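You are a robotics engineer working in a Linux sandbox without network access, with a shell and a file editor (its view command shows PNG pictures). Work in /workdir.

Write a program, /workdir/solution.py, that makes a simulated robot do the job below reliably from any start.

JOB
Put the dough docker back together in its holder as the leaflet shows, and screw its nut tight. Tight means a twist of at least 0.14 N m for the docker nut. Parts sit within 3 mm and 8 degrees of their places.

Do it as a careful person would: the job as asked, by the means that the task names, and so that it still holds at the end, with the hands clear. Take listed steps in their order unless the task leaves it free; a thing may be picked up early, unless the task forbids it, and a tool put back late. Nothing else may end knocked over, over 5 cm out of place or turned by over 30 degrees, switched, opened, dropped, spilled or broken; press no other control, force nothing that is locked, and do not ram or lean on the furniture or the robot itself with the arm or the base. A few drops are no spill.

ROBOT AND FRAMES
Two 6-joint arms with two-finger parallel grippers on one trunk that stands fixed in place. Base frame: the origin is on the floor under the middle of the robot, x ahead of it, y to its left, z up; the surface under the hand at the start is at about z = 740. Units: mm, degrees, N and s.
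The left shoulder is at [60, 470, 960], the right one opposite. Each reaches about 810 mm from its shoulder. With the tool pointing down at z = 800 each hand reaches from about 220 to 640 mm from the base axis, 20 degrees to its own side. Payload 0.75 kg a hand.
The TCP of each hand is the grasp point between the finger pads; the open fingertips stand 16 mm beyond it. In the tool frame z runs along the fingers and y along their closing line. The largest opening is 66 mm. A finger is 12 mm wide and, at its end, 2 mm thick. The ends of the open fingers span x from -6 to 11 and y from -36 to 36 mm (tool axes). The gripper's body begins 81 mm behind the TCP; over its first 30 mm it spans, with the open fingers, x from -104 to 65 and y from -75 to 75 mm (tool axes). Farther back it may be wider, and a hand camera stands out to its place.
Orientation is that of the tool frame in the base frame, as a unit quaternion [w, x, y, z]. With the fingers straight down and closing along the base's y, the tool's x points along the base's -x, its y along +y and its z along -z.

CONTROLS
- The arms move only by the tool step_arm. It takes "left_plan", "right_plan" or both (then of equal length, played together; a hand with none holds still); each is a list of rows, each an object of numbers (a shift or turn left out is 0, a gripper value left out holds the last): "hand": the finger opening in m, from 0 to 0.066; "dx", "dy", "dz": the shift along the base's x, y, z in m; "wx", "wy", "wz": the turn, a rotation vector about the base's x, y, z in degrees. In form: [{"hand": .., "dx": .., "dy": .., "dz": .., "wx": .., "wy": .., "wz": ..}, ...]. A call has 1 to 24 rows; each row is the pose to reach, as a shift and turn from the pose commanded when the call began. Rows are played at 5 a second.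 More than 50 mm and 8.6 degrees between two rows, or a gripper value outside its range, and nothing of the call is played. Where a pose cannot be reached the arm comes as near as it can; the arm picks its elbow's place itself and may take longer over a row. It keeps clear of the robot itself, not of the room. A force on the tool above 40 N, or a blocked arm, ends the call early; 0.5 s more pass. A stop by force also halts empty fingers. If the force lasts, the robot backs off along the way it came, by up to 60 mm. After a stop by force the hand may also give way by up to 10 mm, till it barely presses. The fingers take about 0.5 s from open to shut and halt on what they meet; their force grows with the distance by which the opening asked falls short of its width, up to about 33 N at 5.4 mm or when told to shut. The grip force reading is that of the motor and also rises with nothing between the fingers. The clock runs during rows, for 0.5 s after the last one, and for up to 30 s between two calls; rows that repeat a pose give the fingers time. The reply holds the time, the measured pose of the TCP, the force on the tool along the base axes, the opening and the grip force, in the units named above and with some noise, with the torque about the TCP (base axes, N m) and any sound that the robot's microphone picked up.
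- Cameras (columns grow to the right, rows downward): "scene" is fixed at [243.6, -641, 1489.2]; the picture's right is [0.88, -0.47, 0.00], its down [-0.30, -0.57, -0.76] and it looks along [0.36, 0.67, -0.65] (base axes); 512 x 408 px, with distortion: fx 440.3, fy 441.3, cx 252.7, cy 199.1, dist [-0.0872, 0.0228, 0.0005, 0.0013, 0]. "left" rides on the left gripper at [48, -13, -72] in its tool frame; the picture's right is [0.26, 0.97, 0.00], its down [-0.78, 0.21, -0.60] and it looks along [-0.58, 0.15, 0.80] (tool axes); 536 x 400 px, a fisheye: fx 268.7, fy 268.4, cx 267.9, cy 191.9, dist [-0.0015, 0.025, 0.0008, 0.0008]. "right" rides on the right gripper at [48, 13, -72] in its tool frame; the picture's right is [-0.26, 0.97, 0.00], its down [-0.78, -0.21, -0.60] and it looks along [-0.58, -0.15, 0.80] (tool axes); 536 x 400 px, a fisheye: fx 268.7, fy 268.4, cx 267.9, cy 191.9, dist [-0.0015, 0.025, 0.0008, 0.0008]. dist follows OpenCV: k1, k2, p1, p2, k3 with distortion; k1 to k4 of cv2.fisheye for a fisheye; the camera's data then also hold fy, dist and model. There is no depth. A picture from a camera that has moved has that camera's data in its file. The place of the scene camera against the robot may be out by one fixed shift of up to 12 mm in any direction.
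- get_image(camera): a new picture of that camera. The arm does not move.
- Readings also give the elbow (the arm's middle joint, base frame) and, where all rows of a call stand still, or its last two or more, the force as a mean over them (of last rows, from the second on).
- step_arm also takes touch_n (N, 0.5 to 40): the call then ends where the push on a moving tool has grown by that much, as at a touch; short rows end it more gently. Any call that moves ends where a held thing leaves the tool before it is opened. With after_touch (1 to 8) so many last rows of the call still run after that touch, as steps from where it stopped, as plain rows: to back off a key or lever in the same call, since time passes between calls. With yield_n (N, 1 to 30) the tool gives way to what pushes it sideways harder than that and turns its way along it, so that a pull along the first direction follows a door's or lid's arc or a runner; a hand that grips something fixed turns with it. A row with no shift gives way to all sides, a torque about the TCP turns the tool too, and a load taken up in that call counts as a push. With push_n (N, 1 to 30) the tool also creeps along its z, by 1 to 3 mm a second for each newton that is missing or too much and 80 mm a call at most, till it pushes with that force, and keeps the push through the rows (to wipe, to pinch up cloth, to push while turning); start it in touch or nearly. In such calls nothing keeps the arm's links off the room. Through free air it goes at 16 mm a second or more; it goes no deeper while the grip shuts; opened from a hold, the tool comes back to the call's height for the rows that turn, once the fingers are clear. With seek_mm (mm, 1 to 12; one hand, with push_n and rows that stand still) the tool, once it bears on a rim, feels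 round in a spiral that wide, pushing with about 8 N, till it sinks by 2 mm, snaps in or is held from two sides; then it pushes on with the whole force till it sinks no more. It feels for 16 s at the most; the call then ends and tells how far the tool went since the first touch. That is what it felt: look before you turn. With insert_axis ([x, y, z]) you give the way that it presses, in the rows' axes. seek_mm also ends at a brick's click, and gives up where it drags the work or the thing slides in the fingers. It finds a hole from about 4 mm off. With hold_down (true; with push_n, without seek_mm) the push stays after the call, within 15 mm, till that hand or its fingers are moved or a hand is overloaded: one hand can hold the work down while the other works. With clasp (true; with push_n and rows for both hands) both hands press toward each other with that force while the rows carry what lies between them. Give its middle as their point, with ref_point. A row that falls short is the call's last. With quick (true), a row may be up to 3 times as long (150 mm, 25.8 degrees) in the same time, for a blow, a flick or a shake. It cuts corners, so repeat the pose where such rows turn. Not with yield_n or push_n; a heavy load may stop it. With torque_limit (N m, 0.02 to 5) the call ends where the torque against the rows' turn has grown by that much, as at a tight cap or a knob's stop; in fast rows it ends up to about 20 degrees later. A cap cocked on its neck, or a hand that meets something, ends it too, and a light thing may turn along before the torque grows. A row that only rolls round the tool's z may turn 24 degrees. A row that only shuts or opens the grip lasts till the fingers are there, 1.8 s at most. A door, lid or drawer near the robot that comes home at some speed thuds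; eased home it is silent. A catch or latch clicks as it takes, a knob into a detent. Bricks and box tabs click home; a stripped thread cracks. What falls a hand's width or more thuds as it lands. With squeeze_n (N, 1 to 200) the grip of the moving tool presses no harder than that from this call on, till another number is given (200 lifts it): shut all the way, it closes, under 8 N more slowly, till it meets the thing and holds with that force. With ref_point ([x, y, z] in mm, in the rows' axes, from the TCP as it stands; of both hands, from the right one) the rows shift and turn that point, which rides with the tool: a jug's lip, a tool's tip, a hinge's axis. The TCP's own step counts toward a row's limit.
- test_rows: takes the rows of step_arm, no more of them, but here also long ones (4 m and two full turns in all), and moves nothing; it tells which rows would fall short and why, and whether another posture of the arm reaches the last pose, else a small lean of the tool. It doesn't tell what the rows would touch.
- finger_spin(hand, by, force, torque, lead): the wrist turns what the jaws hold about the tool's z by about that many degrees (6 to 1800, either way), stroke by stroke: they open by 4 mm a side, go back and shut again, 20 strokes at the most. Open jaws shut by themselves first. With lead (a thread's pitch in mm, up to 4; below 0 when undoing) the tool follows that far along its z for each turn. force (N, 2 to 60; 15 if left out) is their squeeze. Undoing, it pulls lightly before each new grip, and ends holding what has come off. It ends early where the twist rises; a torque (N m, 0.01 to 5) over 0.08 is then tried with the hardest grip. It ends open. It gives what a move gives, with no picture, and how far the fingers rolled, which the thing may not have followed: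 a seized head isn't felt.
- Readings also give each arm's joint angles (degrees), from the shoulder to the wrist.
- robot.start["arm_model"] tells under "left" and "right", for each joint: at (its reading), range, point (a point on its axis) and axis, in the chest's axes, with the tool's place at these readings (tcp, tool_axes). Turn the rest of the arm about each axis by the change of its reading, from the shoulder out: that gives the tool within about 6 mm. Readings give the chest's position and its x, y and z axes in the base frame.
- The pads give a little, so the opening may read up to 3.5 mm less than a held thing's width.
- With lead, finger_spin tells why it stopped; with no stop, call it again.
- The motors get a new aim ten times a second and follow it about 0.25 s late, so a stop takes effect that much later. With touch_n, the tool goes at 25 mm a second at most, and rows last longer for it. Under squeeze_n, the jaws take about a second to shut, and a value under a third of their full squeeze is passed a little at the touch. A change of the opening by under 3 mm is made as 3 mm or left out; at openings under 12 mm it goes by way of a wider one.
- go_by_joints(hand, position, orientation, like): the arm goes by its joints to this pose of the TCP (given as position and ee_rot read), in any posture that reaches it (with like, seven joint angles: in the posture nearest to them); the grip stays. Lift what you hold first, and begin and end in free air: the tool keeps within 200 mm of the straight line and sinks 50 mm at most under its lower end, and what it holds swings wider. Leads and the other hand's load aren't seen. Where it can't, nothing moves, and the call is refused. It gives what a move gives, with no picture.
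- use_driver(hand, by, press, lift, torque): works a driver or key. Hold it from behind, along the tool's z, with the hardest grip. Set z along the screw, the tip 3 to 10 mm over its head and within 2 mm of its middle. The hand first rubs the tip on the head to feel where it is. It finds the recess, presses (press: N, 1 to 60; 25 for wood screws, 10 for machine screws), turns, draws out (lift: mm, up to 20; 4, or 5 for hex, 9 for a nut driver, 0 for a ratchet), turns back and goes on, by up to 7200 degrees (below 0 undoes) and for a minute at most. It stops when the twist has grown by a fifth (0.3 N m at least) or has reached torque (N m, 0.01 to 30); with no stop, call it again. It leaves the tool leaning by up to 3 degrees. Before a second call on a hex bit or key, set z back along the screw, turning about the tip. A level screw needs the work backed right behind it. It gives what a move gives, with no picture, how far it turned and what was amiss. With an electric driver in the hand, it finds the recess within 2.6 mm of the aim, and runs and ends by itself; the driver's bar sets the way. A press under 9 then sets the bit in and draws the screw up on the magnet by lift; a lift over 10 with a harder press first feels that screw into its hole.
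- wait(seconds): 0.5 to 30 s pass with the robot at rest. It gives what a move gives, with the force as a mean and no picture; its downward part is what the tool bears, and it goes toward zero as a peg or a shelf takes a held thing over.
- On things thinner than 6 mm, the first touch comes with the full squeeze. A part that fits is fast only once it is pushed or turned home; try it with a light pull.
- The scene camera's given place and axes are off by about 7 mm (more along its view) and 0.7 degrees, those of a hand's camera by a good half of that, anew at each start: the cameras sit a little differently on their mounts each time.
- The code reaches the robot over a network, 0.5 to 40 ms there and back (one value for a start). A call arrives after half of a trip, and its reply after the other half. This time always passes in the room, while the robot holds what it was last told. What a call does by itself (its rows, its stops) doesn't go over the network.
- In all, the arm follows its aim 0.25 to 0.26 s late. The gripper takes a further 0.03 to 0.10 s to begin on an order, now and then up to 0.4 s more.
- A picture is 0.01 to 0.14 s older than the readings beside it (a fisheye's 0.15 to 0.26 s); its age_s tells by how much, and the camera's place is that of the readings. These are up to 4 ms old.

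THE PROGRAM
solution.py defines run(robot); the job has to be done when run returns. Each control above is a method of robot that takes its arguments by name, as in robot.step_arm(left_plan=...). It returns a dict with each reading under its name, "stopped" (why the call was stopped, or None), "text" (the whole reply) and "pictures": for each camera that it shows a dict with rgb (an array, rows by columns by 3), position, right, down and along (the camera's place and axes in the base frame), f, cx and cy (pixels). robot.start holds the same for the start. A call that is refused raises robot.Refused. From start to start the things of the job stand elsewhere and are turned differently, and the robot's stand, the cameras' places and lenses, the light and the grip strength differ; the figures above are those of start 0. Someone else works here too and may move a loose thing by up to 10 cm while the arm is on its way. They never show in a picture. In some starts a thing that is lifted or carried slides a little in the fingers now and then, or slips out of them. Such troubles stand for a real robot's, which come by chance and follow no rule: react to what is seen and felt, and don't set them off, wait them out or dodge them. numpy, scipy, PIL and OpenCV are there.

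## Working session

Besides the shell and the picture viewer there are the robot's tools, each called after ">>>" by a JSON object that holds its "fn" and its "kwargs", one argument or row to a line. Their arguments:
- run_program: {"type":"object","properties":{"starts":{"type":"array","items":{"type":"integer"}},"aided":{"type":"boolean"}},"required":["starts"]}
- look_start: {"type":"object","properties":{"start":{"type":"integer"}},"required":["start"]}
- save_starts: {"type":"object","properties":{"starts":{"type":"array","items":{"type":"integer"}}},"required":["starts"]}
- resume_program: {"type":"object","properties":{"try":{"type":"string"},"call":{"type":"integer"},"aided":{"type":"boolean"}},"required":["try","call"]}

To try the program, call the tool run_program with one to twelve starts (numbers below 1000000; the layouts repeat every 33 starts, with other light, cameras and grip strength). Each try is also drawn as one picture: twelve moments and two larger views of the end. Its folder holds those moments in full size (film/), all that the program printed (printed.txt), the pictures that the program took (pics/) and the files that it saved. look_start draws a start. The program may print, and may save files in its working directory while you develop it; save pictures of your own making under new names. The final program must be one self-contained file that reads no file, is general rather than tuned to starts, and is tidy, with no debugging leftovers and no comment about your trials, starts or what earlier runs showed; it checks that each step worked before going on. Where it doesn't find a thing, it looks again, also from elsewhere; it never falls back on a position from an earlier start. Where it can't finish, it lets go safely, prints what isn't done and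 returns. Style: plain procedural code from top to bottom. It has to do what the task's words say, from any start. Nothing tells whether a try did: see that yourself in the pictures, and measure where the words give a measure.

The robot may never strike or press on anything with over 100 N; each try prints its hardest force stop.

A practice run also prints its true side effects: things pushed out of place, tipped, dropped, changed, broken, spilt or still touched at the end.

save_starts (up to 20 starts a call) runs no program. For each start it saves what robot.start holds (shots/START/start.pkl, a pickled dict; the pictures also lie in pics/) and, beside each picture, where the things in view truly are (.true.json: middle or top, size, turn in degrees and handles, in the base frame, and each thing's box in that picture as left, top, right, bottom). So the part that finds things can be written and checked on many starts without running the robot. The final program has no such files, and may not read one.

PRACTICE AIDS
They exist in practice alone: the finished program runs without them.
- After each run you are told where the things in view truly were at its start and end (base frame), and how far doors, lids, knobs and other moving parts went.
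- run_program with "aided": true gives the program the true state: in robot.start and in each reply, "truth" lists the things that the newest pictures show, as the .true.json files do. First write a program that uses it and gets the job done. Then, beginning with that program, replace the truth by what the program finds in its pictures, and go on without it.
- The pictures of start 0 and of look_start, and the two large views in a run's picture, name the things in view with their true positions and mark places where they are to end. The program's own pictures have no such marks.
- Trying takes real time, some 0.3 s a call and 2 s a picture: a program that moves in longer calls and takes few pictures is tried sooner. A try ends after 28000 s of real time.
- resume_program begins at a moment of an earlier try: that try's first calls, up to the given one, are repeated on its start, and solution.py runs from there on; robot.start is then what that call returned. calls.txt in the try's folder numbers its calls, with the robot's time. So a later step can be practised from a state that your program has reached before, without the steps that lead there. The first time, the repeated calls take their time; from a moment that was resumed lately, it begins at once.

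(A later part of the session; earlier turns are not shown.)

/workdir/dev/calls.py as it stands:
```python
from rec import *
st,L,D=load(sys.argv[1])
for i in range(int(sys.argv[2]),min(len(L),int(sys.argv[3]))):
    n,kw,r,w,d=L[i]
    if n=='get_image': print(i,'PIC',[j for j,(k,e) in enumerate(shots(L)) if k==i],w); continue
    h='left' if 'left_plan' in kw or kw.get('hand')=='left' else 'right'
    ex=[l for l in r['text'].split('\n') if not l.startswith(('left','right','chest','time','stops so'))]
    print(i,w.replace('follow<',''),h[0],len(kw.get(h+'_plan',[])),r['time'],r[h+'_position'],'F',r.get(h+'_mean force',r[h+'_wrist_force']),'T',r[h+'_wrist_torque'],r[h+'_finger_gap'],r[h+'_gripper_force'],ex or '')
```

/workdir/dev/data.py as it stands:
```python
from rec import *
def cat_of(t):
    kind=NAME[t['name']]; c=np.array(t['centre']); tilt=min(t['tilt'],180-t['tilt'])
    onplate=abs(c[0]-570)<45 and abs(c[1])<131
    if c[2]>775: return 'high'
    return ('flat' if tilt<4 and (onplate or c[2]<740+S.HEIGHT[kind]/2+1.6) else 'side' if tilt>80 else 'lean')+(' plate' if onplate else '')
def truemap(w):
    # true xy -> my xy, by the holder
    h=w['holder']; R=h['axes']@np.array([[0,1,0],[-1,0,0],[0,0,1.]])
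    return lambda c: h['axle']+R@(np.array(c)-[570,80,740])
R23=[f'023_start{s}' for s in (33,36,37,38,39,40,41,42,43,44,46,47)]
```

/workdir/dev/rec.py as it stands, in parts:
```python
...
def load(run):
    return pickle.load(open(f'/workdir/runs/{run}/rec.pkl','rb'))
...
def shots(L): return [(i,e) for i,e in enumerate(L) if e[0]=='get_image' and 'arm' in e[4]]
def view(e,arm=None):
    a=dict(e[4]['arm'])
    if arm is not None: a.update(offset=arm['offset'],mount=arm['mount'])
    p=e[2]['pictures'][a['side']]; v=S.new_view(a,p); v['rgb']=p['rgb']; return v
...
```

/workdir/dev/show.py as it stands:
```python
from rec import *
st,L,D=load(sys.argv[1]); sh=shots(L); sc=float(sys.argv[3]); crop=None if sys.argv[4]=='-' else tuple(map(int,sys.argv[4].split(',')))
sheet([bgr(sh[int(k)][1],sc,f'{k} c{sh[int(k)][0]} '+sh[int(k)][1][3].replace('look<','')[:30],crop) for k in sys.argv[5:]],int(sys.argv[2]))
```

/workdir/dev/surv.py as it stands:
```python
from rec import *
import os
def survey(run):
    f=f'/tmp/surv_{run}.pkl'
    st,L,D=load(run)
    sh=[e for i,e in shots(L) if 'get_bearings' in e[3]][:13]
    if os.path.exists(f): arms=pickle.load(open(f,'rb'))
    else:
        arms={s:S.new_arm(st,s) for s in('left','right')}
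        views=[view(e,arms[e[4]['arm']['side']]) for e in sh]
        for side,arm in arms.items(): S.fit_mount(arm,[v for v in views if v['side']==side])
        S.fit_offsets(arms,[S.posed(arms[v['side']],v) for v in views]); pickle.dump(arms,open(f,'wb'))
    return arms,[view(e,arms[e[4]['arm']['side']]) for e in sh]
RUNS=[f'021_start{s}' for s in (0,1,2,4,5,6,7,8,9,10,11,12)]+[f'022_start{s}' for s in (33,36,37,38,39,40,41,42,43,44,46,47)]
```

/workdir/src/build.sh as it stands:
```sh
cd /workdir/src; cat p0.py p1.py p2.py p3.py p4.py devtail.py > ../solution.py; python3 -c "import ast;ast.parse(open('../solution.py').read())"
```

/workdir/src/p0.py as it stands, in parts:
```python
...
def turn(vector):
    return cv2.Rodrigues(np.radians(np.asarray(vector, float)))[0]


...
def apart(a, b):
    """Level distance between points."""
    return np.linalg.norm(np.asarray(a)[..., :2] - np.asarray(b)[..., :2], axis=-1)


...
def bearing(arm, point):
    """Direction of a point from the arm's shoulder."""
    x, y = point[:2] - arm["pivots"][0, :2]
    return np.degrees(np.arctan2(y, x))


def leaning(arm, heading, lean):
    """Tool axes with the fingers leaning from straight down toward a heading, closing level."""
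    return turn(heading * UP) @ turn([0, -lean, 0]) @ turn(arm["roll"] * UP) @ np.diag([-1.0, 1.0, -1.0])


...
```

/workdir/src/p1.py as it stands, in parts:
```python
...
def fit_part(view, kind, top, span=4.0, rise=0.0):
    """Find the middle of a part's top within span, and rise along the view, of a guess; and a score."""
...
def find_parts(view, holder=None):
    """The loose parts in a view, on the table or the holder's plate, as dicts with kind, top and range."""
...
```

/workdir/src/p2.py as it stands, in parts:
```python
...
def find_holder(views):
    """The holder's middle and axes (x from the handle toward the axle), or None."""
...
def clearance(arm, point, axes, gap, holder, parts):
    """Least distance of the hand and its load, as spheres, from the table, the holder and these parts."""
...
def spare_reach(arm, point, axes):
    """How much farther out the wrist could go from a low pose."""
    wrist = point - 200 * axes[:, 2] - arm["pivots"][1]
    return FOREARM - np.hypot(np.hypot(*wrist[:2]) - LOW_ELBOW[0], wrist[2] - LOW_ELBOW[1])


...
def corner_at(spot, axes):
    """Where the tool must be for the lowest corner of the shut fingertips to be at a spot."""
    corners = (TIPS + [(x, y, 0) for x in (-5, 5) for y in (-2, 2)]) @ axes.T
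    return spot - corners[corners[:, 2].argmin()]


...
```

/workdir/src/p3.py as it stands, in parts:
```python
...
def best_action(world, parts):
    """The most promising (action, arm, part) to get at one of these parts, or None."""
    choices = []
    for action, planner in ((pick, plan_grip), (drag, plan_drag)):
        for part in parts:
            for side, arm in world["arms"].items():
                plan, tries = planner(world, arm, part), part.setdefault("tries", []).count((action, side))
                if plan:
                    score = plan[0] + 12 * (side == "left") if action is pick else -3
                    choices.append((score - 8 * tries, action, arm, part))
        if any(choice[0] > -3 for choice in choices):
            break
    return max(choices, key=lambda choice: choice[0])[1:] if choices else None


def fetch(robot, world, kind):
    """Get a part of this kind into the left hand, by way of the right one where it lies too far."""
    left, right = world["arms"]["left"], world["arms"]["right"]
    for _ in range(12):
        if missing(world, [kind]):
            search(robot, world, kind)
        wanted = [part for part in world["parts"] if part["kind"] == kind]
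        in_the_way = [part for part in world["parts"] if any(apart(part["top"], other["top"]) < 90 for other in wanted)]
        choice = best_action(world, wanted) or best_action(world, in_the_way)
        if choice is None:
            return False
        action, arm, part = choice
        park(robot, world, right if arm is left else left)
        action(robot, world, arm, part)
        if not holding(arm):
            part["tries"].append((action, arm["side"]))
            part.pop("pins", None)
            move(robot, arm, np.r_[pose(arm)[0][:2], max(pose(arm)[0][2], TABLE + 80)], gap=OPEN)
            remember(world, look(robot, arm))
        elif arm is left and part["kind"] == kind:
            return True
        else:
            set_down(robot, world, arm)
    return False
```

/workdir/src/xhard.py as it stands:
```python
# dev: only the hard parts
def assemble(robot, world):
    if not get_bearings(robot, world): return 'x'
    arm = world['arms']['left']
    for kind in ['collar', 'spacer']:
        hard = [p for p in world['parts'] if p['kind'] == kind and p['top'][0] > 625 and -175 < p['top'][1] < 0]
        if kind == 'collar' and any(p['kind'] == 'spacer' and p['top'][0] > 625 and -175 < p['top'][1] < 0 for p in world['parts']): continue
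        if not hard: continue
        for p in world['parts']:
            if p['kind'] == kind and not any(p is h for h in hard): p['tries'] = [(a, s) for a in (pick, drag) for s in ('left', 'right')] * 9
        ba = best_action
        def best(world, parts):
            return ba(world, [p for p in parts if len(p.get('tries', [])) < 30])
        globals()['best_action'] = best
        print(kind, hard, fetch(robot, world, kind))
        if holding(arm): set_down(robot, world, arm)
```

>>> {"fn": "run_program", "kwargs": {
  "starts": [1,2,8,12,15,34,35,41,45,48],
  "aided": true
}}

```text
start 1: the program crashed; ended at 161 s after 88 calls; force stops 0; side effects: none; picture: runs/024_start1/film.png
truly, at the start (base frame, mm): pin wheel middle [436.0, 218.0, 747.0], turned -81.0 degrees; docker spacer middle [442.0, -67.0, 746.0], turned -66.0 degrees; pin wheel middle [374.0, 322.0, 747.0], turned -63.0 degrees; docker spacer middle [487.0, -44.0, 746.0], turned -56.0 degrees; pin wheel middle [557.0, 259.0, 747.0], turned -61.0 degrees; docker spacer middle [435.0, -188.0, 746.0], turned -114.0 degrees; pin wheel middle [644.0, 243.0, 747.0], turned -44.0 degrees; docker spacer middle [673.0, -109.0, 746.0], turned -70.0 degrees; pin wheel middle [589.0, 405.0, 747.0], turned -46.0 degrees; end collar middle [663.0, -153.0, 744.0], turned -103.0 degrees; docker nut middle [602.0, -297.0, 749.0], turned -111.0 degrees; docker frame middle [570.0, -18.0, 836.0], turned -90.0 degrees
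truly, at the end (base frame, mm): pin wheel middle [436.0, 218.0, 747.0], turned -81.0 degrees; docker spacer middle [442.0, -67.0, 746.0], turned -66.0 degrees; pin wheel middle [374.0, 322.0, 747.0], turned -63.0 degrees; docker spacer middle [487.0, -44.0, 746.0], turned -56.0 degrees; pin wheel middle [557.0, 259.0, 747.0], turned -61.0 degrees; docker spacer middle [435.0, -188.0, 746.0], turned -114.0 degrees; pin wheel middle [644.0, 243.0, 747.0], turned -44.0 degrees; docker spacer middle [417.0, 17.0, 746.0], turned -69.0 degrees; pin wheel middle [589.0, 405.0, 747.0], turned -46.0 degrees; end collar middle [637.0, -186.0, 744.0], turned -77.0 degrees; docker nut middle [602.0, -297.0, 749.0], turned -111.0 degrees; docker frame middle [570.0, -18.0, 836.0], turned -90.0 degrees; leaflet middle [845.0, 104.0, 873.0], turned -80.0 degrees
spacer [{'kind': 'spacer', 'top': array([ 671.58021547, -155.60083799,  752.        ]), 'range': np.float64(106.64743865562485), 'pixel': array([262.23448888, 101.38490255]), 'q': np.float64(0.4857544748469447), 'bare': np.float64(0.875), 'tries': [(<function drag at 0x7fdbe547d260>, 'right')]}] True
The docker is assembled and its nut is tight.
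Traceback (most recent call last):
  File "solution.py", line 1121, in run
    finally: pickle.dump((robot.start, LOG, DBG), open('rec.pkl', 'wb'))
             ~~~~~~~~~~~^^^^^^^^^^^^^^^^^^^^^^^^^^^^^^^^^^^^^^^^^^^^^^^^
_pickle.PicklingError: Can't pickle <function pick at 0x7fdbe547d080>: import of module '<run_path>' failed

start 2: the program ran to its end; ended at 137 s after 75 calls; force stops 0; side effects: none; picture: runs/024_start2/film.png
truly, at the start (base frame, mm): pin wheel middle [371.0, 203.0, 747.0], turned -121.0 degrees; docker spacer middle [479.0, 40.0, 746.0], turned -90.0 degrees; pin wheel middle [422.0, 340.0, 747.0], turned -98.0 degrees; docker spacer middle [395.0, -85.0, 746.0], turned -115.0 degrees; pin wheel middle [548.0, 234.0, 747.0], turned -84.0 degrees; docker spacer middle [487.0, -137.0, 746.0], turned -104.0 degrees; pin wheel middle [687.0, 231.0, 747.0], turned -67.0 degrees; docker spacer middle [633.0, -271.0, 746.0], turned -75.0 degrees; pin wheel middle [589.0, 332.0, 747.0], turned 3.0 degrees; end collar middle [686.0, -126.0, 744.0], turned -125.0 degrees; docker nut middle [457.0, -284.0, 749.0], turned -77.0 degrees; docker frame middle [570.0, -18.0, 836.0], turned -90.0 degrees
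truly, at the end (base frame, mm): pin wheel middle [371.0, 203.0, 747.0], turned -121.0 degrees; docker spacer middle [479.0, 40.0, 746.0], turned -90.0 degrees; pin wheel middle [422.0, 340.0, 747.0], turned -98.0 degrees; docker spacer middle [395.0, -85.0, 746.0], turned -115.0 degrees; pin wheel middle [548.0, 234.0, 747.0], turned -84.0 degrees; docker spacer middle [487.0, -137.0, 746.0], turned -104.0 degrees; pin wheel middle [687.0, 231.0, 747.0], turned -67.0 degrees; docker spacer middle [633.0, -271.0, 746.0], turned -75.0 degrees; pin wheel middle [589.0, 332.0, 747.0], turned 3.0 degrees; end collar middle [401.0, 22.0, 744.0], turned -118.0 degrees; docker nut middle [457.0, -284.0, 749.0], turned -77.0 degrees; docker frame middle [570.0, -18.0, 836.0], turned -90.0 degrees
collar [{'kind': 'collar', 'top': array([ 653.43727823, -172.58847114,  749.        ]), 'range': np.float64(112.00834751255177), 'pixel': array([267.41972169, 129.22101171]), 'q': np.float64(0.5153526277736761), 'bare': np.float64(1.0), 'tries': [(<function drag at 0x7f984d67d260>, 'right')]}] True
The docker is assembled and its nut is tight.

start 8: the program ran to its end; ended at 133 s after 76 calls; force stops 0; side effects: none; picture: runs/024_start8/film.png
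truly, at the start (base frame, mm): pin wheel middle [394.0, 153.0, 747.0], turned -81.0 degrees; docker spacer middle [572.0, -179.0, 746.0], turned -74.0 degrees; pin wheel middle [424.0, 351.0, 747.0], turned -98.0 degrees; docker spacer middle [479.0, -106.0, 746.0], turned -113.0 degrees; pin wheel middle [542.0, 266.0, 747.0], turned -86.0 degrees; docker spacer middle [460.0, -181.0, 746.0], turned -101.0 degrees; pin wheel middle [635.0, 255.0, 747.0], turned -47.0 degrees; docker spacer middle [432.0, -96.0, 746.0], turned -75.0 degrees; pin wheel middle [671.0, 389.0, 747.0], turned -34.0 degrees; end collar middle [643.0, -145.0, 744.0], turned -125.0 degrees; docker nut middle [525.0, -313.0, 749.0], turned -66.0 degrees; docker frame middle [570.0, -18.0, 836.0], turned -90.0 degrees
truly, at the end (base frame, mm): pin wheel middle [394.0, 153.0, 747.0], turned -81.0 degrees; docker spacer middle [572.0, -179.0, 746.0], turned -74.0 degrees; pin wheel middle [424.0, 351.0, 747.0], turned -98.0 degrees; docker spacer middle [479.0, -106.0, 746.0], turned -113.0 degrees; pin wheel middle [542.0, 266.0, 747.0], turned -86.0 degrees; docker spacer middle [460.0, -181.0, 746.0], turned -101.0 degrees; pin wheel middle [635.0, 255.0, 747.0], turned -47.0 degrees; docker spacer middle [432.0, -96.0, 746.0], turned -75.0 degrees; pin wheel middle [671.0, 389.0, 747.0], turned -34.0 degrees; end collar middle [420.0, 18.0, 744.0], turned -119.0 degrees; docker nut middle [525.0, -313.0, 749.0], turned -66.0 degrees; docker frame middle [570.0, -18.0, 836.0], turned -90.0 degrees
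collar [{'kind': 'collar', 'top': array([ 640.29157558, -189.32113202,  749.        ]), 'range': np.float64(112.7811602564549), 'pixel': array([262.87676304, 124.24619218]), 'q': np.float64(0.5527337083840124), 'bare': np.float64(1.0), 'tries': [(<function drag at 0x7f95bd189260>, 'right')]}] True
The docker is assembled and its nut is tight.

start 12: the program ran to its end; ended at 185 s after 106 calls; force stops 0; side effects: none; picture: runs/024_start12/film.png
truly, at the start (base frame, mm): pin wheel middle [388.0, 227.0, 747.0], turned -91.0 degrees; docker spacer middle [415.0, 0.0, 746.0], turned -57.0 degrees; pin wheel middle [357.0, 310.0, 747.0], turned -84.0 degrees; docker spacer middle [409.0, -64.0, 746.0], turned -78.0 degrees; pin wheel middle [473.0, 294.0, 747.0], turned -90.0 degrees; docker spacer middle [480.0, -228.0, 746.0], turned -67.0 degrees; pin wheel middle [666.0, 185.0, 747.0], turned -69.0 degrees; docker spacer middle [589.0, -169.0, 746.0], turned -118.0 degrees; pin wheel middle [636.0, 339.0, 747.0], turned -5.0 degrees; end collar middle [645.0, -117.0, 744.0], turned -105.0 degrees; docker nut middle [594.0, -333.0, 749.0], turned -77.0 degrees; docker frame middle [570.0, -18.0, 836.0], turned -90.0 degrees
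truly, at the end (base frame, mm): pin wheel middle [388.0, 227.0, 747.0], turned -91.0 degrees; docker spacer middle [415.0, 0.0, 746.0], turned -57.0 degrees; pin wheel middle [357.0, 310.0, 747.0], turned -84.0 degrees; docker spacer middle [409.0, -64.0, 746.0], turned -78.0 degrees; pin wheel middle [473.0, 294.0, 747.0], turned -90.0 degrees; docker spacer middle [480.0, -228.0, 746.0], turned -67.0 degrees; pin wheel middle [666.0, 185.0, 747.0], turned -69.0 degrees; docker spacer middle [589.0, -169.0, 746.0], turned -118.0 degrees; pin wheel middle [636.0, 339.0, 747.0], turned -5.0 degrees; end collar middle [415.0, 77.0, 744.0], turned -111.0 degrees; docker nut middle [594.0, -333.0, 749.0], turned -77.0 degrees; docker frame middle [570.0, -18.0, 836.0], turned -90.0 degrees
collar [{'kind': 'collar', 'top': array([ 653.44589561, -199.31829024,  749.        ]), 'range': np.float64(114.00954863717558), 'pixel': array([251.93266795, 109.97777623]), 'q': np.float64(0.5525220620694821), 'bare': np.float64(1.0), 'tries': [(<function drag at 0x7f6484f5d260>, 'right'), (<function pick at 0x7f6484f5d080>, 'right'), (<function pick at 0x7f6484f5d080>, 'right'), (<function drag at 0x7f6484f5d260>, 'right')]}] True
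The docker is assembled and its nut is tight.

start 15: the program crashed; ended at 121 s after 67 calls; force stops 0; side effects: none; picture: runs/024_start15/film.png
truly, at the start (base frame, mm): pin wheel middle [346.0, 163.0, 747.0], turned -81.0 degrees; docker spacer middle [438.0, -100.0, 746.0], turned -93.0 degrees; pin wheel middle [393.0, 286.0, 747.0], turned -49.0 degrees; docker spacer middle [486.0, -83.0, 746.0], turned -111.0 degrees; pin wheel middle [439.0, 166.0, 747.0], turned -59.0 degrees; docker spacer middle [590.0, -270.0, 746.0], turned -109.0 degrees; pin wheel middle [603.0, 254.0, 747.0], turned -69.0 degrees; docker spacer middle [664.0, -97.0, 746.0], turned -61.0 degrees; pin wheel middle [499.0, 294.0, 747.0], turned -13.0 degrees; end collar middle [633.0, -230.0, 744.0], turned -89.0 degrees; docker nut middle [588.0, -180.0, 749.0], turned -117.0 degrees; docker frame middle [570.0, -18.0, 836.0], turned -90.0 degrees
truly, at the end (base frame, mm): pin wheel middle [346.0, 163.0, 747.0], turned -81.0 degrees; docker spacer middle [438.0, -100.0, 746.0], turned -93.0 degrees; pin wheel middle [393.0, 286.0, 747.0], turned -49.0 degrees; docker spacer middle [486.0, -83.0, 746.0], turned -111.0 degrees; pin wheel middle [439.0, 166.0, 747.0], turned -59.0 degrees; docker spacer middle [590.0, -270.0, 746.0], turned -109.0 degrees; pin wheel middle [603.0, 254.0, 747.0], turned -69.0 degrees; docker spacer middle [664.0, -97.0, 746.0], turned -61.0 degrees; pin wheel middle [499.0, 294.0, 747.0], turned -13.0 degrees; end collar middle [419.0, 17.0, 744.0], turned -46.0 degrees; docker nut middle [360.0, -32.0, 749.0], turned -110.0 degrees; docker frame middle [570.0, -18.0, 836.0], turned -90.0 degrees
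spacer [{'kind': 'spacer', 'top': array([668.84184769, -90.69725089, 752.        ]), 'range': np.float64(203.661384695187), 'pixel': array([293.4170535 , 234.91303485]), 'q': np.float64(0.5286788337704521), 'bare': np.float64(0.7916666666666666), 'tries': []}] False
The docker is assembled and its nut is tight.
Traceback (most recent call last):
  File "solution.py", line 1121, in run
    finally: pickle.dump((robot.start, LOG, DBG), open('rec.pkl', 'wb'))
             ~~~~~~~~~~~^^^^^^^^^^^^^^^^^^^^^^^^^^^^^^^^^^^^^^^^^^^^^^^^
_pickle.PicklingError: Can't pickle <function pick at 0x7f4a49519080>: import of module '<run_path>' failed

start 34: the program crashed; ended at 280 s after 159 calls; force stops 0; side effects: none; picture: runs/024_start34/film.png
truly, at the start (base frame, mm): pin wheel middle [436.0, 218.0, 747.0], turned -81.0 degrees; docker spacer middle [442.0, -67.0, 746.0], turned -66.0 degrees; pin wheel middle [374.0, 322.0, 747.0], turned -63.0 degrees; docker spacer middle [487.0, -44.0, 746.0], turned -56.0 degrees; pin wheel middle [557.0, 259.0, 747.0], turned -61.0 degrees; docker spacer middle [435.0, -188.0, 746.0], turned -114.0 degrees; pin wheel middle [644.0, 243.0, 747.0], turned -44.0 degrees; docker spacer middle [673.0, -109.0, 746.0], turned -70.0 degrees; pin wheel middle [589.0, 405.0, 747.0], turned -46.0 degrees; end collar middle [663.0, -153.0, 744.0], turned -103.0 degrees; docker nut middle [602.0, -297.0, 749.0], turned -111.0 degrees; docker frame middle [570.0, -18.0, 836.0], turned -90.0 degrees
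truly, at the end (base frame, mm): pin wheel middle [436.0, 218.0, 747.0], turned -81.0 degrees; docker spacer middle [442.0, -67.0, 746.0], turned -66.0 degrees; pin wheel middle [374.0, 322.0, 747.0], turned -63.0 degrees; docker spacer middle [487.0, -44.0, 746.0], turned -56.0 degrees; pin wheel middle [557.0, 259.0, 747.0], turned -61.0 degrees; docker spacer middle [435.0, -188.0, 746.0], turned -114.0 degrees; pin wheel middle [644.0, 243.0, 747.0], turned -44.0 degrees; docker spacer middle [698.0, -255.0, 746.0], turned -45.0 degrees; pin wheel middle [589.0, 405.0, 747.0], turned -46.0 degrees; end collar middle [641.0, -186.0, 744.0], turned -95.0 degrees; docker nut middle [602.0, -297.0, 749.0], turned -111.0 degrees; docker frame middle [570.0, -18.0, 836.0], turned -90.0 degrees; leaflet middle [845.0, 104.0, 873.0], turned -80.0 degrees
spacer [{'kind': 'spacer', 'top': array([ 700.53268543, -249.71897405,  752.        ]), 'range': np.float64(137.02833661094547), 'pixel': array([262.69283232,  75.96146086]), 'q': np.float64(0.6045280242221747), 'bare': np.float64(1.0), 'tries': [(<function drag at 0x7fc0419fd260>, 'right'), (<function pick at 0x7fc0419fd080>, 'right'), (<function pick at 0x7fc0419fd080>, 'right'), (<function drag at 0x7fc0419fd260>, 'right'), (<function pick at 0x7fc0419fd080>, 'right'), (<function pick at 0x7fc0419fd080>, 'right'), (<function drag at 0x7fc0419fd260>, 'right'), (<function pick at 0x7fc0419fd080>, 'right'), (<function drag at 0x7fc0419fd260>, 'right'), (<function pick at 0x7fc0419fd080>, 'right')]}] False
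The docker is assembled and its nut is tight.
Traceback (most recent call last):
  File "solution.py", line 1121, in run
    finally: pickle.dump((robot.start, LOG, DBG), open('rec.pkl', 'wb'))
             ~~~~~~~~~~~^^^^^^^^^^^^^^^^^^^^^^^^^^^^^^^^^^^^^^^^^^^^^^^^
_pickle.PicklingError: Can't pickle <function pick at 0x7fc0419fd080>: import of module '<run_path>' failed

start 35: the program ran to its end; ended at 137 s after 76 calls; force stops 0; side effects: none; picture: runs/024_start35/film.png
truly, at the start (base frame, mm): pin wheel middle [371.0, 203.0, 747.0], turned -121.0 degrees; docker spacer middle [479.0, 40.0, 746.0], turned -90.0 degrees; pin wheel middle [422.0, 340.0, 747.0], turned -98.0 degrees; docker spacer middle [395.0, -85.0, 746.0], turned -115.0 degrees; pin wheel middle [548.0, 234.0, 747.0], turned -84.0 degrees; docker spacer middle [487.0, -137.0, 746.0], turned -104.0 degrees; pin wheel middle [687.0, 231.0, 747.0], turned -67.0 degrees; docker spacer middle [633.0, -271.0, 746.0], turned -75.0 degrees; pin wheel middle [589.0, 332.0, 747.0], turned 3.0 degrees; end collar middle [686.0, -126.0, 744.0], turned -125.0 degrees; docker nut middle [457.0, -284.0, 749.0], turned -77.0 degrees; docker frame middle [570.0, -18.0, 836.0], turned -90.0 degrees
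truly, at the end (base frame, mm): pin wheel middle [371.0, 203.0, 747.0], turned -121.0 degrees; docker spacer middle [479.0, 40.0, 746.0], turned -90.0 degrees; pin wheel middle [422.0, 340.0, 747.0], turned -98.0 degrees; docker spacer middle [395.0, -85.0, 746.0], turned -115.0 degrees; pin wheel middle [548.0, 234.0, 747.0], turned -84.0 degrees; docker spacer middle [487.0, -137.0, 746.0], turned -104.0 degrees; pin wheel middle [687.0, 231.0, 747.0], turned -67.0 degrees; docker spacer middle [633.0, -271.0, 746.0], turned -75.0 degrees; pin wheel middle [589.0, 332.0, 747.0], turned 3.0 degrees; end collar middle [405.0, 21.0, 744.0], turned -132.0 degrees; docker nut middle [457.0, -284.0, 749.0], turned -77.0 degrees; docker frame middle [570.0, -18.0, 836.0], turned -90.0 degrees
collar [{'kind': 'collar', 'top': array([ 657.90836316, -171.30262158,  749.        ]), 'range': np.float64(116.93609021691528), 'pixel': array([244.89774971, 102.00864847]), 'q': np.float64(0.5421664694915488), 'bare': np.float64(1.0), 'tries': [(<function drag at 0x7f2f9ccb1260>, 'right')]}] True
The docker is assembled and its nut is tight.

start 41: the program ran to its end; ended at 129 s after 73 calls; force stops 0; side effects: none; picture: runs/024_start41/film.png
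truly, at the start (base frame, mm): pin wheel middle [394.0, 153.0, 747.0], turned -81.0 degrees; docker spacer middle [572.0, -179.0, 746.0], turned -74.0 degrees; pin wheel middle [424.0, 351.0, 747.0], turned -98.0 degrees; docker spacer middle [479.0, -106.0, 746.0], turned -113.0 degrees; pin wheel middle [542.0, 266.0, 747.0], turned -86.0 degrees; docker spacer middle [460.0, -181.0, 746.0], turned -101.0 degrees; pin wheel middle [635.0, 255.0, 747.0], turned -47.0 degrees; docker spacer middle [432.0, -96.0, 746.0], turned -75.0 degrees; pin wheel middle [671.0, 389.0, 747.0], turned -34.0 degrees; end collar middle [643.0, -145.0, 744.0], turned -125.0 degrees; docker nut middle [525.0, -313.0, 749.0], turned -66.0 degrees; docker frame middle [570.0, -18.0, 836.0], turned -90.0 degrees
truly, at the end (base frame, mm): pin wheel middle [394.0, 153.0, 747.0], turned -81.0 degrees; docker spacer middle [618.0, -243.0, 746.0], turned -82.0 degrees; pin wheel middle [424.0, 351.0, 747.0], turned -98.0 degrees; docker spacer middle [479.0, -106.0, 746.0], turned -113.0 degrees; pin wheel middle [542.0, 266.0, 747.0], turned -86.0 degrees; docker spacer middle [460.0, -181.0, 746.0], turned -101.0 degrees; pin wheel middle [635.0, 255.0, 747.0], turned -47.0 degrees; docker spacer middle [432.0, -96.0, 746.0], turned -75.0 degrees; pin wheel middle [671.0, 389.0, 747.0], turned -34.0 degrees; end collar middle [422.0, 18.0, 744.0], turned -114.0 degrees; docker nut middle [525.0, -313.0, 749.0], turned -66.0 degrees; docker frame middle [570.0, -18.0, 836.0], turned -90.0 degrees
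collar [{'kind': 'collar', 'top': array([ 639.68986487, -191.14324663,  749.        ]), 'range': np.float64(117.03208063770957), 'pixel': array([263.38061026, 118.07560371]), 'q': np.float64(0.5900824568632238), 'bare': np.float64(1.0), 'tries': [(<function drag at 0x7f78df865260>, 'right')]}] True
The docker is assembled and its nut is tight.

start 45: the program ran to its end; ended at 140 s after 77 calls; force stops 0; side effects: none; picture: runs/024_start45/film.png
truly, at the start (base frame, mm): pin wheel middle [388.0, 227.0, 747.0], turned -91.0 degrees; docker spacer middle [415.0, 0.0, 746.0], turned -57.0 degrees; pin wheel middle [357.0, 310.0, 747.0], turned -85.0 degrees; docker spacer middle [409.0, -64.0, 746.0], turned -78.0 degrees; pin wheel middle [473.0, 294.0, 747.0], turned -90.0 degrees; docker spacer middle [480.0, -228.0, 746.0], turned -67.0 degrees; pin wheel middle [666.0, 185.0, 747.0], turned -69.0 degrees; docker spacer middle [589.0, -169.0, 746.0], turned -118.0 degrees; pin wheel middle [636.0, 339.0, 747.0], turned -5.0 degrees; end collar middle [645.0, -117.0, 744.0], turned -105.0 degrees; docker nut middle [594.0, -334.0, 749.0], turned -77.0 degrees; docker frame middle [570.0, -18.0, 836.0], turned -90.0 degrees
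truly, at the end (base frame, mm): pin wheel middle [388.0, 227.0, 747.0], turned -91.0 degrees; docker spacer middle [415.0, 0.0, 746.0], turned -57.0 degrees; pin wheel middle [357.0, 310.0, 747.0], turned -85.0 degrees; docker spacer middle [409.0, -64.0, 746.0], turned -78.0 degrees; pin wheel middle [473.0, 294.0, 747.0], turned -90.0 degrees; docker spacer middle [480.0, -228.0, 746.0], turned -67.0 degrees; pin wheel middle [666.0, 185.0, 747.0], turned -69.0 degrees; docker spacer middle [518.0, -166.0, 746.0], turned -131.0 degrees; pin wheel middle [636.0, 339.0, 747.0], turned -5.0 degrees; end collar middle [402.0, 74.0, 744.0], turned -100.0 degrees; docker nut middle [594.0, -334.0, 749.0], turned -77.0 degrees; docker frame middle [570.0, -18.0, 836.0], turned -90.0 degrees
collar [{'kind': 'collar', 'top': array([ 674.06948955, -173.60447627,  749.        ]), 'range': np.float64(111.82075422601281), 'pixel': array([252.64106784,  96.21606142]), 'q': np.float64(0.5180201450674632), 'bare': np.float64(1.0), 'tries': [(<function drag at 0x7f6382399260>, 'right')]}] True
The docker is assembled and its nut is tight.

start 48: the program crashed; ended at 86 s after 48 calls; force stops 0; side effects: none; picture: runs/024_start48/film.png
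truly, at the start (base frame, mm): pin wheel middle [346.0, 163.0, 747.0], turned -81.0 degrees; docker spacer middle [438.0, -100.0, 746.0], turned -93.0 degrees; pin wheel middle [393.0, 286.0, 747.0], turned -49.0 degrees; docker spacer middle [486.0, -83.0, 746.0], turned -111.0 degrees; pin wheel middle [439.0, 166.0, 747.0], turned -59.0 degrees; docker spacer middle [590.0, -270.0, 746.0], turned -109.0 degrees; pin wheel middle [603.0, 254.0, 747.0], turned -69.0 degrees; docker spacer middle [664.0, -97.0, 746.0], turned -61.0 degrees; pin wheel middle [499.0, 294.0, 747.0], turned -13.0 degrees; end collar middle [633.0, -230.0, 744.0], turned -89.0 degrees; docker nut middle [588.0, -180.0, 749.0], turned -117.0 degrees; docker frame middle [570.0, -18.0, 836.0], turned -90.0 degrees
truly, at the end (base frame, mm): pin wheel middle [346.0, 163.0, 747.0], turned -81.0 degrees; docker spacer middle [438.0, -100.0, 746.0], turned -93.0 degrees; pin wheel middle [393.0, 286.0, 747.0], turned -49.0 degrees; docker spacer middle [486.0, -83.0, 746.0], turned -111.0 degrees; pin wheel middle [439.0, 166.0, 747.0], turned -59.0 degrees; docker spacer middle [590.0, -270.0, 746.0], turned -109.0 degrees; pin wheel middle [603.0, 254.0, 747.0], turned -69.0 degrees; docker spacer middle [664.0, -97.0, 746.0], turned -61.0 degrees; pin wheel middle [499.0, 294.0, 747.0], turned -13.0 degrees; end collar middle [412.0, 19.0, 744.0], turned -38.0 degrees; docker nut middle [588.0, -180.0, 749.0], turned -117.0 degrees; docker frame middle [570.0, -18.0, 836.0], turned -90.0 degrees
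spacer [{'kind': 'spacer', 'top': array([671.46629242, -95.62361606, 752.        ]), 'range': np.float64(374.9425889479632), 'pixel': array([351.05700168,  53.96431021]), 'q': np.float64(0.7037983700404302), 'bare': np.float64(1.0), 'tries': []}] False
The docker is assembled and its nut is tight.
Traceback (most recent call last):
  File "solution.py", line 1121, in run
    finally: pickle.dump((robot.start, LOG, DBG), open('rec.pkl', 'wb'))
             ~~~~~~~~~~~^^^^^^^^^^^^^^^^^^^^^^^^^^^^^^^^^^^^^^^^^^^^^^^^
_pickle.PicklingError: Can't pickle <function pick at 0x7fbd360c1080>: import of module '<run_path>' failed
```

```bash
cd /workdir && sed -i 's/count((action, side))/count((action.__name__, side))/; s/append((action, arm\["side"\]))/append((action.__name__, arm["side"]))/' src/p3.py && sed -i "s/for a in (pick, drag)/for a in ('pick', 'drag')/" src/xhard.py && sh src/build.sh && python3 dev/calls.py 024_start12 30 90 | cut -c1-210; grep -n "" runs/024_start34/calls.txt | tail -2
```

```text
30 drag<fetch<assemble r 19 58.4 [674.2, -178.0, 769.3] F [-2.5, 1.0, 2.0] T [0.06, -0.06, -0.01] 0.0 15.4 
31 move<drag<fetch<assemble r 5 60.0 [671.9, -180.9, 780.1] F [2.5, 0.6, -0.8] T [-0.05, -0.06, 0.02] 0.0 15.5 
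32 move<fetch<assemble r 5 61.5 [671.0, -180.1, 829.3] F [2.3, 0.2, -0.9] T [-0.05, -0.08, 0.0] 65.5 0.1 
33 PIC [14] look<look<fetch<assemble
34 travel<pick<fetch<assemble r 23 66.7 [676.2, -184.5, 832.9] F [-4.0, -0.4, 0.5] T [0.04, -0.01, 0.0] 44.4 0.0 
35 PIC [15] look<look<pick<fetch<assemble
36 travel<pick<fetch<assemble r 4 68.1 [672.6, -179.8, 794.9] F [3.0, 1.0, 0.3] T [0.0, 0.09, 0.04] 44.4 0.0 
37 PIC [16] look<look<pick<fetch<assemble
38 settle<lower<pick<fetch<assemble r 4 69.5 [668.9, -178.1, 792.1] F [-1.0, 0.5, 0.6] T [0.01, 0.03, 0.01] 44.4 0.1 
39 settle<lower<pick<fetch<assemble r 4 70.8 [668.9, -177.1, 792.4] F [-2.4, -1.3, -0.5] T [0.02, -0.04, -0.02] 44.4 0.2 
40 move<lower<pick<fetch<assemble r 7 73.5 [668.2, -176.1, 773.6] F [2.5, 0.8, 0.5] T [0.01, 0.02, 0.06] 44.4 0.0 
41 move<lower<pick<fetch<assemble r 5 75.4 [667.7, -177.5, 768.3] F [1.3, 0.4, -0.6] T [-0.02, 0.05, 0.08] 44.4 0.0 
42 set_gap<pick<fetch<assemble r 3 76.7 [668.1, -177.7, 769.4] F [-1.2, -0.3, 0.14] T [-0.04, -0.04, 0.04] 0.0 16.8 
43 set_gap<let_go<pick<fetch<assemble r 3 78.0 [668.4, -178.2, 769.3] F [-2.85, -0.76, 0.44] T [0.02, -0.09, -0.07] 44.6 0.1 
44 move<pick<fetch<assemble r 6 79.9 [668.4, -176.7, 808.4] F [1.4, -0.4, -0.6] T [0.03, -0.04, -0.01] 44.6 0.0 
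45 move<fetch<assemble r 3 81.0 [668.1, -176.5, 830.0] F [1.9, 0.2, -1.4] T [0.0, -0.02, -0.01] 65.5 0.1 
46 PIC [17] look<look<fetch<assemble
47 travel<pick<fetch<assemble r 4 83.1 [677.8, -168.8, 832.8] F [-4.5, -1.2, -0.4] T [0.01, -0.1, -0.05] 44.6 0.1 
48 PIC [18] look<look<pick<fetch<assemble
49 travel<pick<fetch<assemble r 4 84.5 [678.5, -168.6, 795.8] F [0.8, 0.7, -0.9] T [0.04, -0.02, 0.01] 44.6 0.1 
50 PIC [19] look<look<pick<fetch<assemble
51 settle<lower<pick<fetch<assemble r 4 85.8 [674.4, -171.5, 792.9] F [-2.8, -1.2, 0.0] T [0.06, -0.08, -0.06] 44.6 0.0 
52 move<lower<pick<fetch<assemble r 7 88.6 [675.8, -171.6, 777.8] F [-2.0, -1.3, 0.1] T [-0.04, 0.02, 0.02] 44.6 0.0 
53 move<lower<pick<fetch<assemble r 6 90.7 [676.0, -171.7, 774.4] F [-0.9, -0.1, -0.1] T [-0.03, -0.05, -0.06] 44.6 0.0 
54 move<lower<pick<fetch<assemble r 4 92.5 [675.3, -171.1, 773.1] F [1.2, -0.1, -0.8] T [0.03, 0.07, 0.0] 44.6 0.0 
55 move<lower<pick<fetch<assemble r 4 93.8 [675.5, -172.5, 770.7] F [-0.3, 0.9, -0.1] T [-0.05, -0.07, -0.02] 44.6 0.1 
56 set_gap<pick<fetch<assemble r 3 95.1 [675.8, -172.9, 771.1] F [-0.09, 0.04, -0.15] T [0.05, 0.0, -0.02] 0.0 17.9 
57 set_gap<let_go<pick<fetch<assemble r 3 96.6 [675.8, -172.9, 771.1] F [0.61, 0.35, -0.38] T [0.01, 0.02, -0.01] 44.9 0.0 
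58 move<pick<fetch<assemble r 6 98.3 [676.0, -171.8, 813.1] F [5.1, 2.2, -1.0] T [-0.07, -0.04, -0.04] 44.9 0.1 
59 move<fetch<assemble r 3 99.4 [675.4, -172.1, 833.1] F [4.3, 1.2, -1.1] T [-0.02, 0.03, 0.07] 66.0 0.1 
60 PIC [20] look<look<fetch<assemble
61 travel<drag<fetch<assemble r 24 106.8 [676.4, -167.3, 882.9] F [-1.0, 0.1, 1.0] T [0.03, -0.02, -0.01] 44.9 0.0 
62 travel<drag<fetch<assemble r 13 110.0 [675.4, -163.7, 802.3] F [1.4, -0.1, 0.1] T [0.01, 0.06, 0.0] 44.9 0.1 
63 PIC [21] look<look<drag<fetch<assemble
64 move<drag<fetch<assemble r 7 111.9 [680.3, -158.0, 783.4] F [-2.6, -0.8, 0.2] T [0.02, -0.07, -0.05] 0.0 17.2 
65 settle<drag<fetch<assemble r 4 113.2 [679.6, -156.2, 783.7] F [-3.6, -1.9, 1.3] T [0.01, -0.15, 0.0] 0.0 17.7 
66 drag<fetch<assemble r 20 117.8 [654.7, -205.4, 767.1] F [0.3, 0.3, -1.9] T [0.02, -0.13, -0.03] 0.0 17.2 
67 move<drag<fetch<assemble r 5 119.3 [653.9, -206.3, 785.1] F [0.4, -0.3, -1.6] T [0.02, -0.07, -0.04] 0.0 17.6 
68 move<fetch<assemble r 4 120.6 [654.0, -204.4, 829.0] F [2.6, 1.1, -0.6] T [0.0, -0.07, -0.04] 66.0 0.1 
69 PIC [22] look<look<fetch<assemble
70 travel<pick<fetch<assemble r 24 127.0 [656.5, -193.0, 829.3] F [-7.2, -2.7, 0.2] T [0.07, -0.09, -0.04] 45.1 0.0 
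71 travel<pick<fetch<assemble r 3 128.1 [657.1, -192.3, 833.9] F [-6.0, -1.6, -0.8] T [0.07, -0.07, -0.04] 45.1 0.2 
72 PIC [23] look<look<pick<fetch<assemble
73 travel<pick<fetch<assemble r 4 129.5 [655.6, -194.7, 794.7] F [0.5, 0.6, -0.5] T [-0.02, 0.11, 0.05] 45.1 0.1 
74 PIC [24] look<look<pick<fetch<assemble
75 settle<lower<pick<fetch<assemble r 4 130.9 [654.2, -194.9, 796.0] F [-3.2, -1.5, 0.1] T [0.04, -0.08, -0.04] 45.1 0.1 
76 move<lower<pick<fetch<assemble r 8 133.4 [653.6, -197.3, 768.7] F [0.6, 0.8, 0.1] T [-0.06, 0.04, 0.04] 45.1 0.1 
77 set_gap<pick<fetch<assemble r 3 134.7 [655.0, -197.0, 770.7] F [-0.37, -0.15, -0.11] T [-0.03, 0.07, 0.06] 23.3 22.3 
78 move<pick<fetch<assemble r 6 136.5 [652.0, -198.0, 806.3] F [3.6, 0.6, -1.9] T [-0.01, 0.09, 0.01] 23.3 21.5 
79 travel<set_down<fetch<assemble r 24 142.1 [375.6, 15.7, 823.3] F [-2.5, -2.6, -0.2] T [0.1, -0.05, -0.03] 23.3 22.0 
80 travel<set_down<fetch<assemble r 5 143.6 [407.6, 67.9, 809.8] F [-1.6, -3.4, 0.2] T [0.05, 0.01, -0.05] 23.3 22.2 
81 move<set_down<fetch<assemble r 5 145.1 [408.4, 70.4, 789.0] F [-2.2, -2.3, -0.3] T [0.02, -0.05, 0.0] 23.3 21.8 
82 move<lower<set_down<fetch<assemble r 7 147.5 [408.8, 70.4, 770.1] F [-1.3, -2.4, -0.6] T [0.02, -0.01, -0.02] 23.3 21.9 
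83 move<lower<set_down<fetch<assemble r 4 149.2 [409.1, 70.6, 769.1] F [0.6, 0.1, -0.9] T [0.0, 0.01, -0.01] 23.3 22.2 
84 move<lower<set_down<fetch<assemble r 3 150.6 [408.9, 70.6, 768.5] F [-2.7, -3.0, -0.2] T [0.08, -0.02, -0.02] 23.3 22.3 
85 set_gap<let_go<set_down<fetch<assemble r 3 151.9 [409.2, 71.3, 768.8] F [-0.18, 0.24, -0.48] T [0.09, -0.02, -0.05] 45.1 0.2 
86 move<set_down<fetch<assemble r 8 154.0 [408.2, 72.1, 825.2] F [-2.1, -2.9, -1.5] T [0.08, -0.13, -0.01] 45.1 0.1 
87 PIC [25] look<look<set_down<fetch<assemble
88 travel<park<fetch<assemble r 24 159.4 [329.1, -366.8, 967.8] F [-0.7, -0.6, 0.9] T [0.02, -0.11, 0.01] 45.1 0.1 
89 travel<pick<fetch<assemble l 11 162.2 [407.2, 99.3, 811.5] F [-0.3, 1.7, -1.1] T [-0.05, 0.0, -0.03] 45.1 0.1 
158:158 275.4 s get_image
159:159 280.2 s step_arm
```

```bash
cd /workdir && cat > dev/an41.py <<'E'
from data import *
from multiprocessing import Pool
def one(run):
    st,L,D=load(run); out=[]
    sh=shots(L)
    for k,(i,e) in enumerate(sh):
        if e[3].startswith('look<look<pick') and k and sh[k-1][1][3].startswith('look<look<pick') and sh[k-1][0]>=i-3:
            res=[]
            for ee in (sh[k-1][1],e):
                v=view(ee); P=S.find_parts(v)
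                tip=v['tool']+v['tool_axes']@S.TIPS
                if not P: res.append(None); continue
                p=min(P,key=lambda p:S.apart(p['top'],tip))
                if S.apart(p['top'],tip)>20: res.append(None); continue
                t,q=S.fit_part(v,p['kind'],p['top'],span=4,rise=15)
                res.append((p['kind'],p['top'],t[2]-p['top'][2],q-p['q'],v['eye']))
            g=[x for x in L[i:i+12] if x[3].startswith('set_gap<pick')]
            side=e[4]['arm']['side']
            if res[0] and res[1] and g:
                a,b=res
                # triangulate
                d1=(a[1]-a[4]);d1/=d1[2]; d2=b[1]-b[4]; d2/=d2[2]; dd=(d2-d1)[:2]; dz=-((b[1]-a[1])[:2]@dd)/(dd@dd)
                out.append((run,k,side,b[0],b[1][0],b[1][1],a[2],b[2],dz,g[0][2][side+'_finger_gap']))
    return out
if __name__=='__main__':
    with Pool(2) as p: R=sum(p.map(one,sys.argv[1:]),[])
    pickle.dump(R,open('/tmp/an41.pkl','wb'))
    for r in R:
        if r[0][:3]=='024': print('%s P%d %s %s (%.0f,%.0f) rise %.1f %.1f tri %.1f gap %.1f'%r)
E
python3 dev/an41.py 024_start{2,8,12,35,41,45} 021_start{0,1,2,4,5,6,7,8,9,10,11} 020_start3; python3 - <<'E'
import pickle,numpy as np
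R=pickle.load(open('/tmp/an41.pkl','rb'))
for side in ('left','right'):
  for kind in ('wheel','spacer','collar','nut'):
    x=np.array([r[6:9] for r in R if r[2]==side and r[3]==kind and r[0][:3]!='024'])
    if len(x): print(side,kind,len(x),x.mean(0).round(1),x.std(0).round(1),x[:,1].min().round(1),x[:,1].max().round(1))
print([r for r in R if r[-1]<15 and r[0][:3]!='024'])
E
```

```text
024_start2 P16 right collar (653,-173) rise -1.0 -2.0 tri -2.5 gap 23.5
024_start2 P19 left collar (401,22) rise -2.0 -3.4 tri 9.0 gap 23.8
024_start8 P16 right collar (640,-189) rise -0.4 -0.7 tri -1.7 gap 23.5
024_start8 P19 left collar (426,21) rise -1.6 -3.0 tri 13.2 gap 24.0
024_start12 P16 right collar (668,-171) rise -2.7 -3.0 tri -2.2 gap 0.0
024_start12 P19 right collar (672,-166) rise -2.3 -3.7 tri -5.7 gap 0.0
024_start12 P24 right collar (653,-199) rise -2.0 -3.4 tri -6.2 gap 23.3
024_start12 P27 left collar (415,73) rise -1.0 -1.6 tri 15.7 gap 24.0
024_start35 P16 right collar (658,-171) rise 0.0 -1.0 tri -4.4 gap 23.8
024_start35 P19 left collar (401,21) rise -1.6 -3.4 tri -28.7 gap 23.6
024_start41 P16 right collar (640,-191) rise 0.0 0.4 tri 1.8 gap 23.7
024_start45 P16 right collar (674,-174) rise 1.7 1.4 tri 0.8 gap 24.0
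024_start45 P19 left collar (413,74) rise -0.4 -0.4 tri 2.1 gap 23.4
left wheel 48 [2.8 2.6 8. ] [ 1.1  1.1 32. ] -2.3 4.7
left spacer 47 [-0.  -0.9  2.9] [ 1.7  1.7 12.3] -4.6 4.4
left collar 7 [-1.1 -2.2  0.4] [1.1 0.7 6.4] -3.0 -0.7
left nut 9 [-1.8 -1.8 -3.3] [1.3 1.3 7. ] -4.4 0.0
right spacer 22 [-2.8 -2.4 -3.4] [1.  1.1 4.9] -5.3 -0.7
right collar 12 [0.8 0.5 0.1] [0.7 1.  3.7] -1.4 3.0
right nut 9 [-9.4 -3.8 -3. ] [1.2 2.3 5.2] -9.0 -1.7
[('021_start7', 68, 'right', 'collar', np.float64(709.4266500732845), np.float64(-197.4313473061477), np.float64(0.7134363852557044), np.float64(-0.6777645659929021), np.float64(-3.7195488436168542), 0.0)]
```

```bash
cd /workdir && python3 dev/show.py 024_start12 3 1 - 13 16 17 19 21 24
```

```text
(no output)
```

View /workdir/pics/a.png

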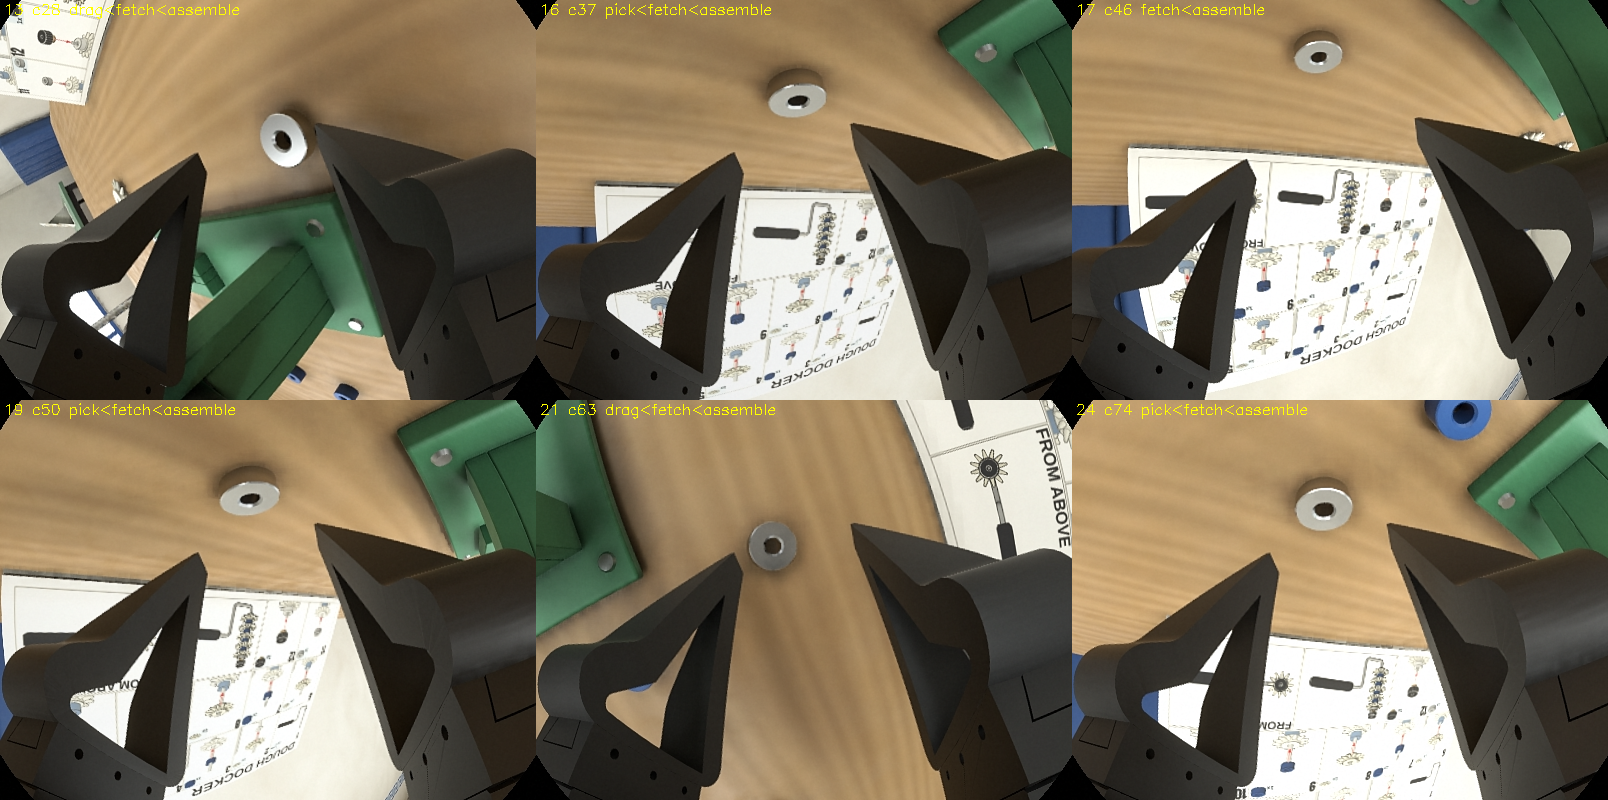

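```bash
cd /workdir && cat > dev/an42.py <<'E'
from surv import *
arms,views=survey('021_start12'); h=S.find_holder(views); arm=arms['right']
arm['joints']=[v for v in views if v['side']=='right'][-1]['joints']
print(h['middle'],h['axes'][:,0])
from data import truemap
m=truemap({'holder':h})
for xy in [(664,-97),(673,-109),(645,-117),(650,-80),(690,-80),(720,-100),(640,-95)]:
    top=m([*xy,752]); res=[]
    for swing,lean,roll in np.mgrid[-40:71:5,30:66:5,-170:171:10].reshape(3,-1).T:
        axes=S.leaning(arm,S.bearing(arm,top)+swing,lean)@S.turn(roll*S.UP)
        pts=S.corner_at(top,axes)+np.array([30*S.UP,0*S.UP,[0,-55,0]])
        spare=min(S.spare_reach(arm,p-7*S.UP,axes) for p in pts)
        if spare>5:
            rooms=[S.clearance(arm,p,axes,g,h,[]) for p,g in zip(pts,(42,0,0))]
            res.append((min(rooms),swing,lean,roll,spare,*rooms))
    res.sort(reverse=True); print(xy); print(np.array(res[:4]))
E
python3 dev/an42.py
```

```text
[573. -11. 740.] [0. 1. 0.]
(664, -97)
[[   8.8   25.    55.   140.    11.3    8.8   10.7   10.7]
 [   8.7   25.    55.  -110.    10.5    8.7    8.9    8.9]
 [   8.2   25.    50.   140.     9.7    8.2   13.5   22.9]
 [   8.1   25.    50.  -120.     9.1   11.9    8.1   22.8]]
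(673, -109)
[[  21.5   25.    50.   140.     8.4   21.9   21.5   22.9]
 [  18.5   25.    50.  -120.     7.9   18.5   20.6   22.8]
 [  18.    25.    50.   130.     8.7   23.6   18.    27.7]
 [  17.4   25.    55.   130.    10.3   19.7   17.4   18.1]]
(645, -117)
[[  20.1   40.    45.  -100.     5.1   30.5   20.1   27. ]
 [  19.5   35.    40.  -100.     9.5   22.4   19.5   37. ]
 [  19.4   35.    40.  -110.     9.6   22.8   19.4   39. ]
 [  19.1   40.    50.  -110.     6.9   26.4   19.1   19.1]]
(650, -80)
[[   4.    30.    55.   -90.     9.7    4.     4.     5.2]
 [   3.8   20.    55.  -100.    19.     3.8    3.8    6.4]
 [   3.6   25.    55.   -90.    16.8    4.1    3.6    5.2]
 [   3.6   25.    55.  -100.    12.4    3.6    5.4    6.4]]
(690, -80)
[]
(720, -100)
[]
(640, -95)
[[  12.9   35.    50.  -100.     9.6   16.6   12.9   16.8]
 [  12.5   35.    45.  -100.     7.1   13.4   12.5   27. ]
 [  11.3   30.    50.  -100.    18.1   14.7   11.3   16.8]
 [  11.1   35.    50.   -90.     9.3   12.3   11.1   15.7]]
```

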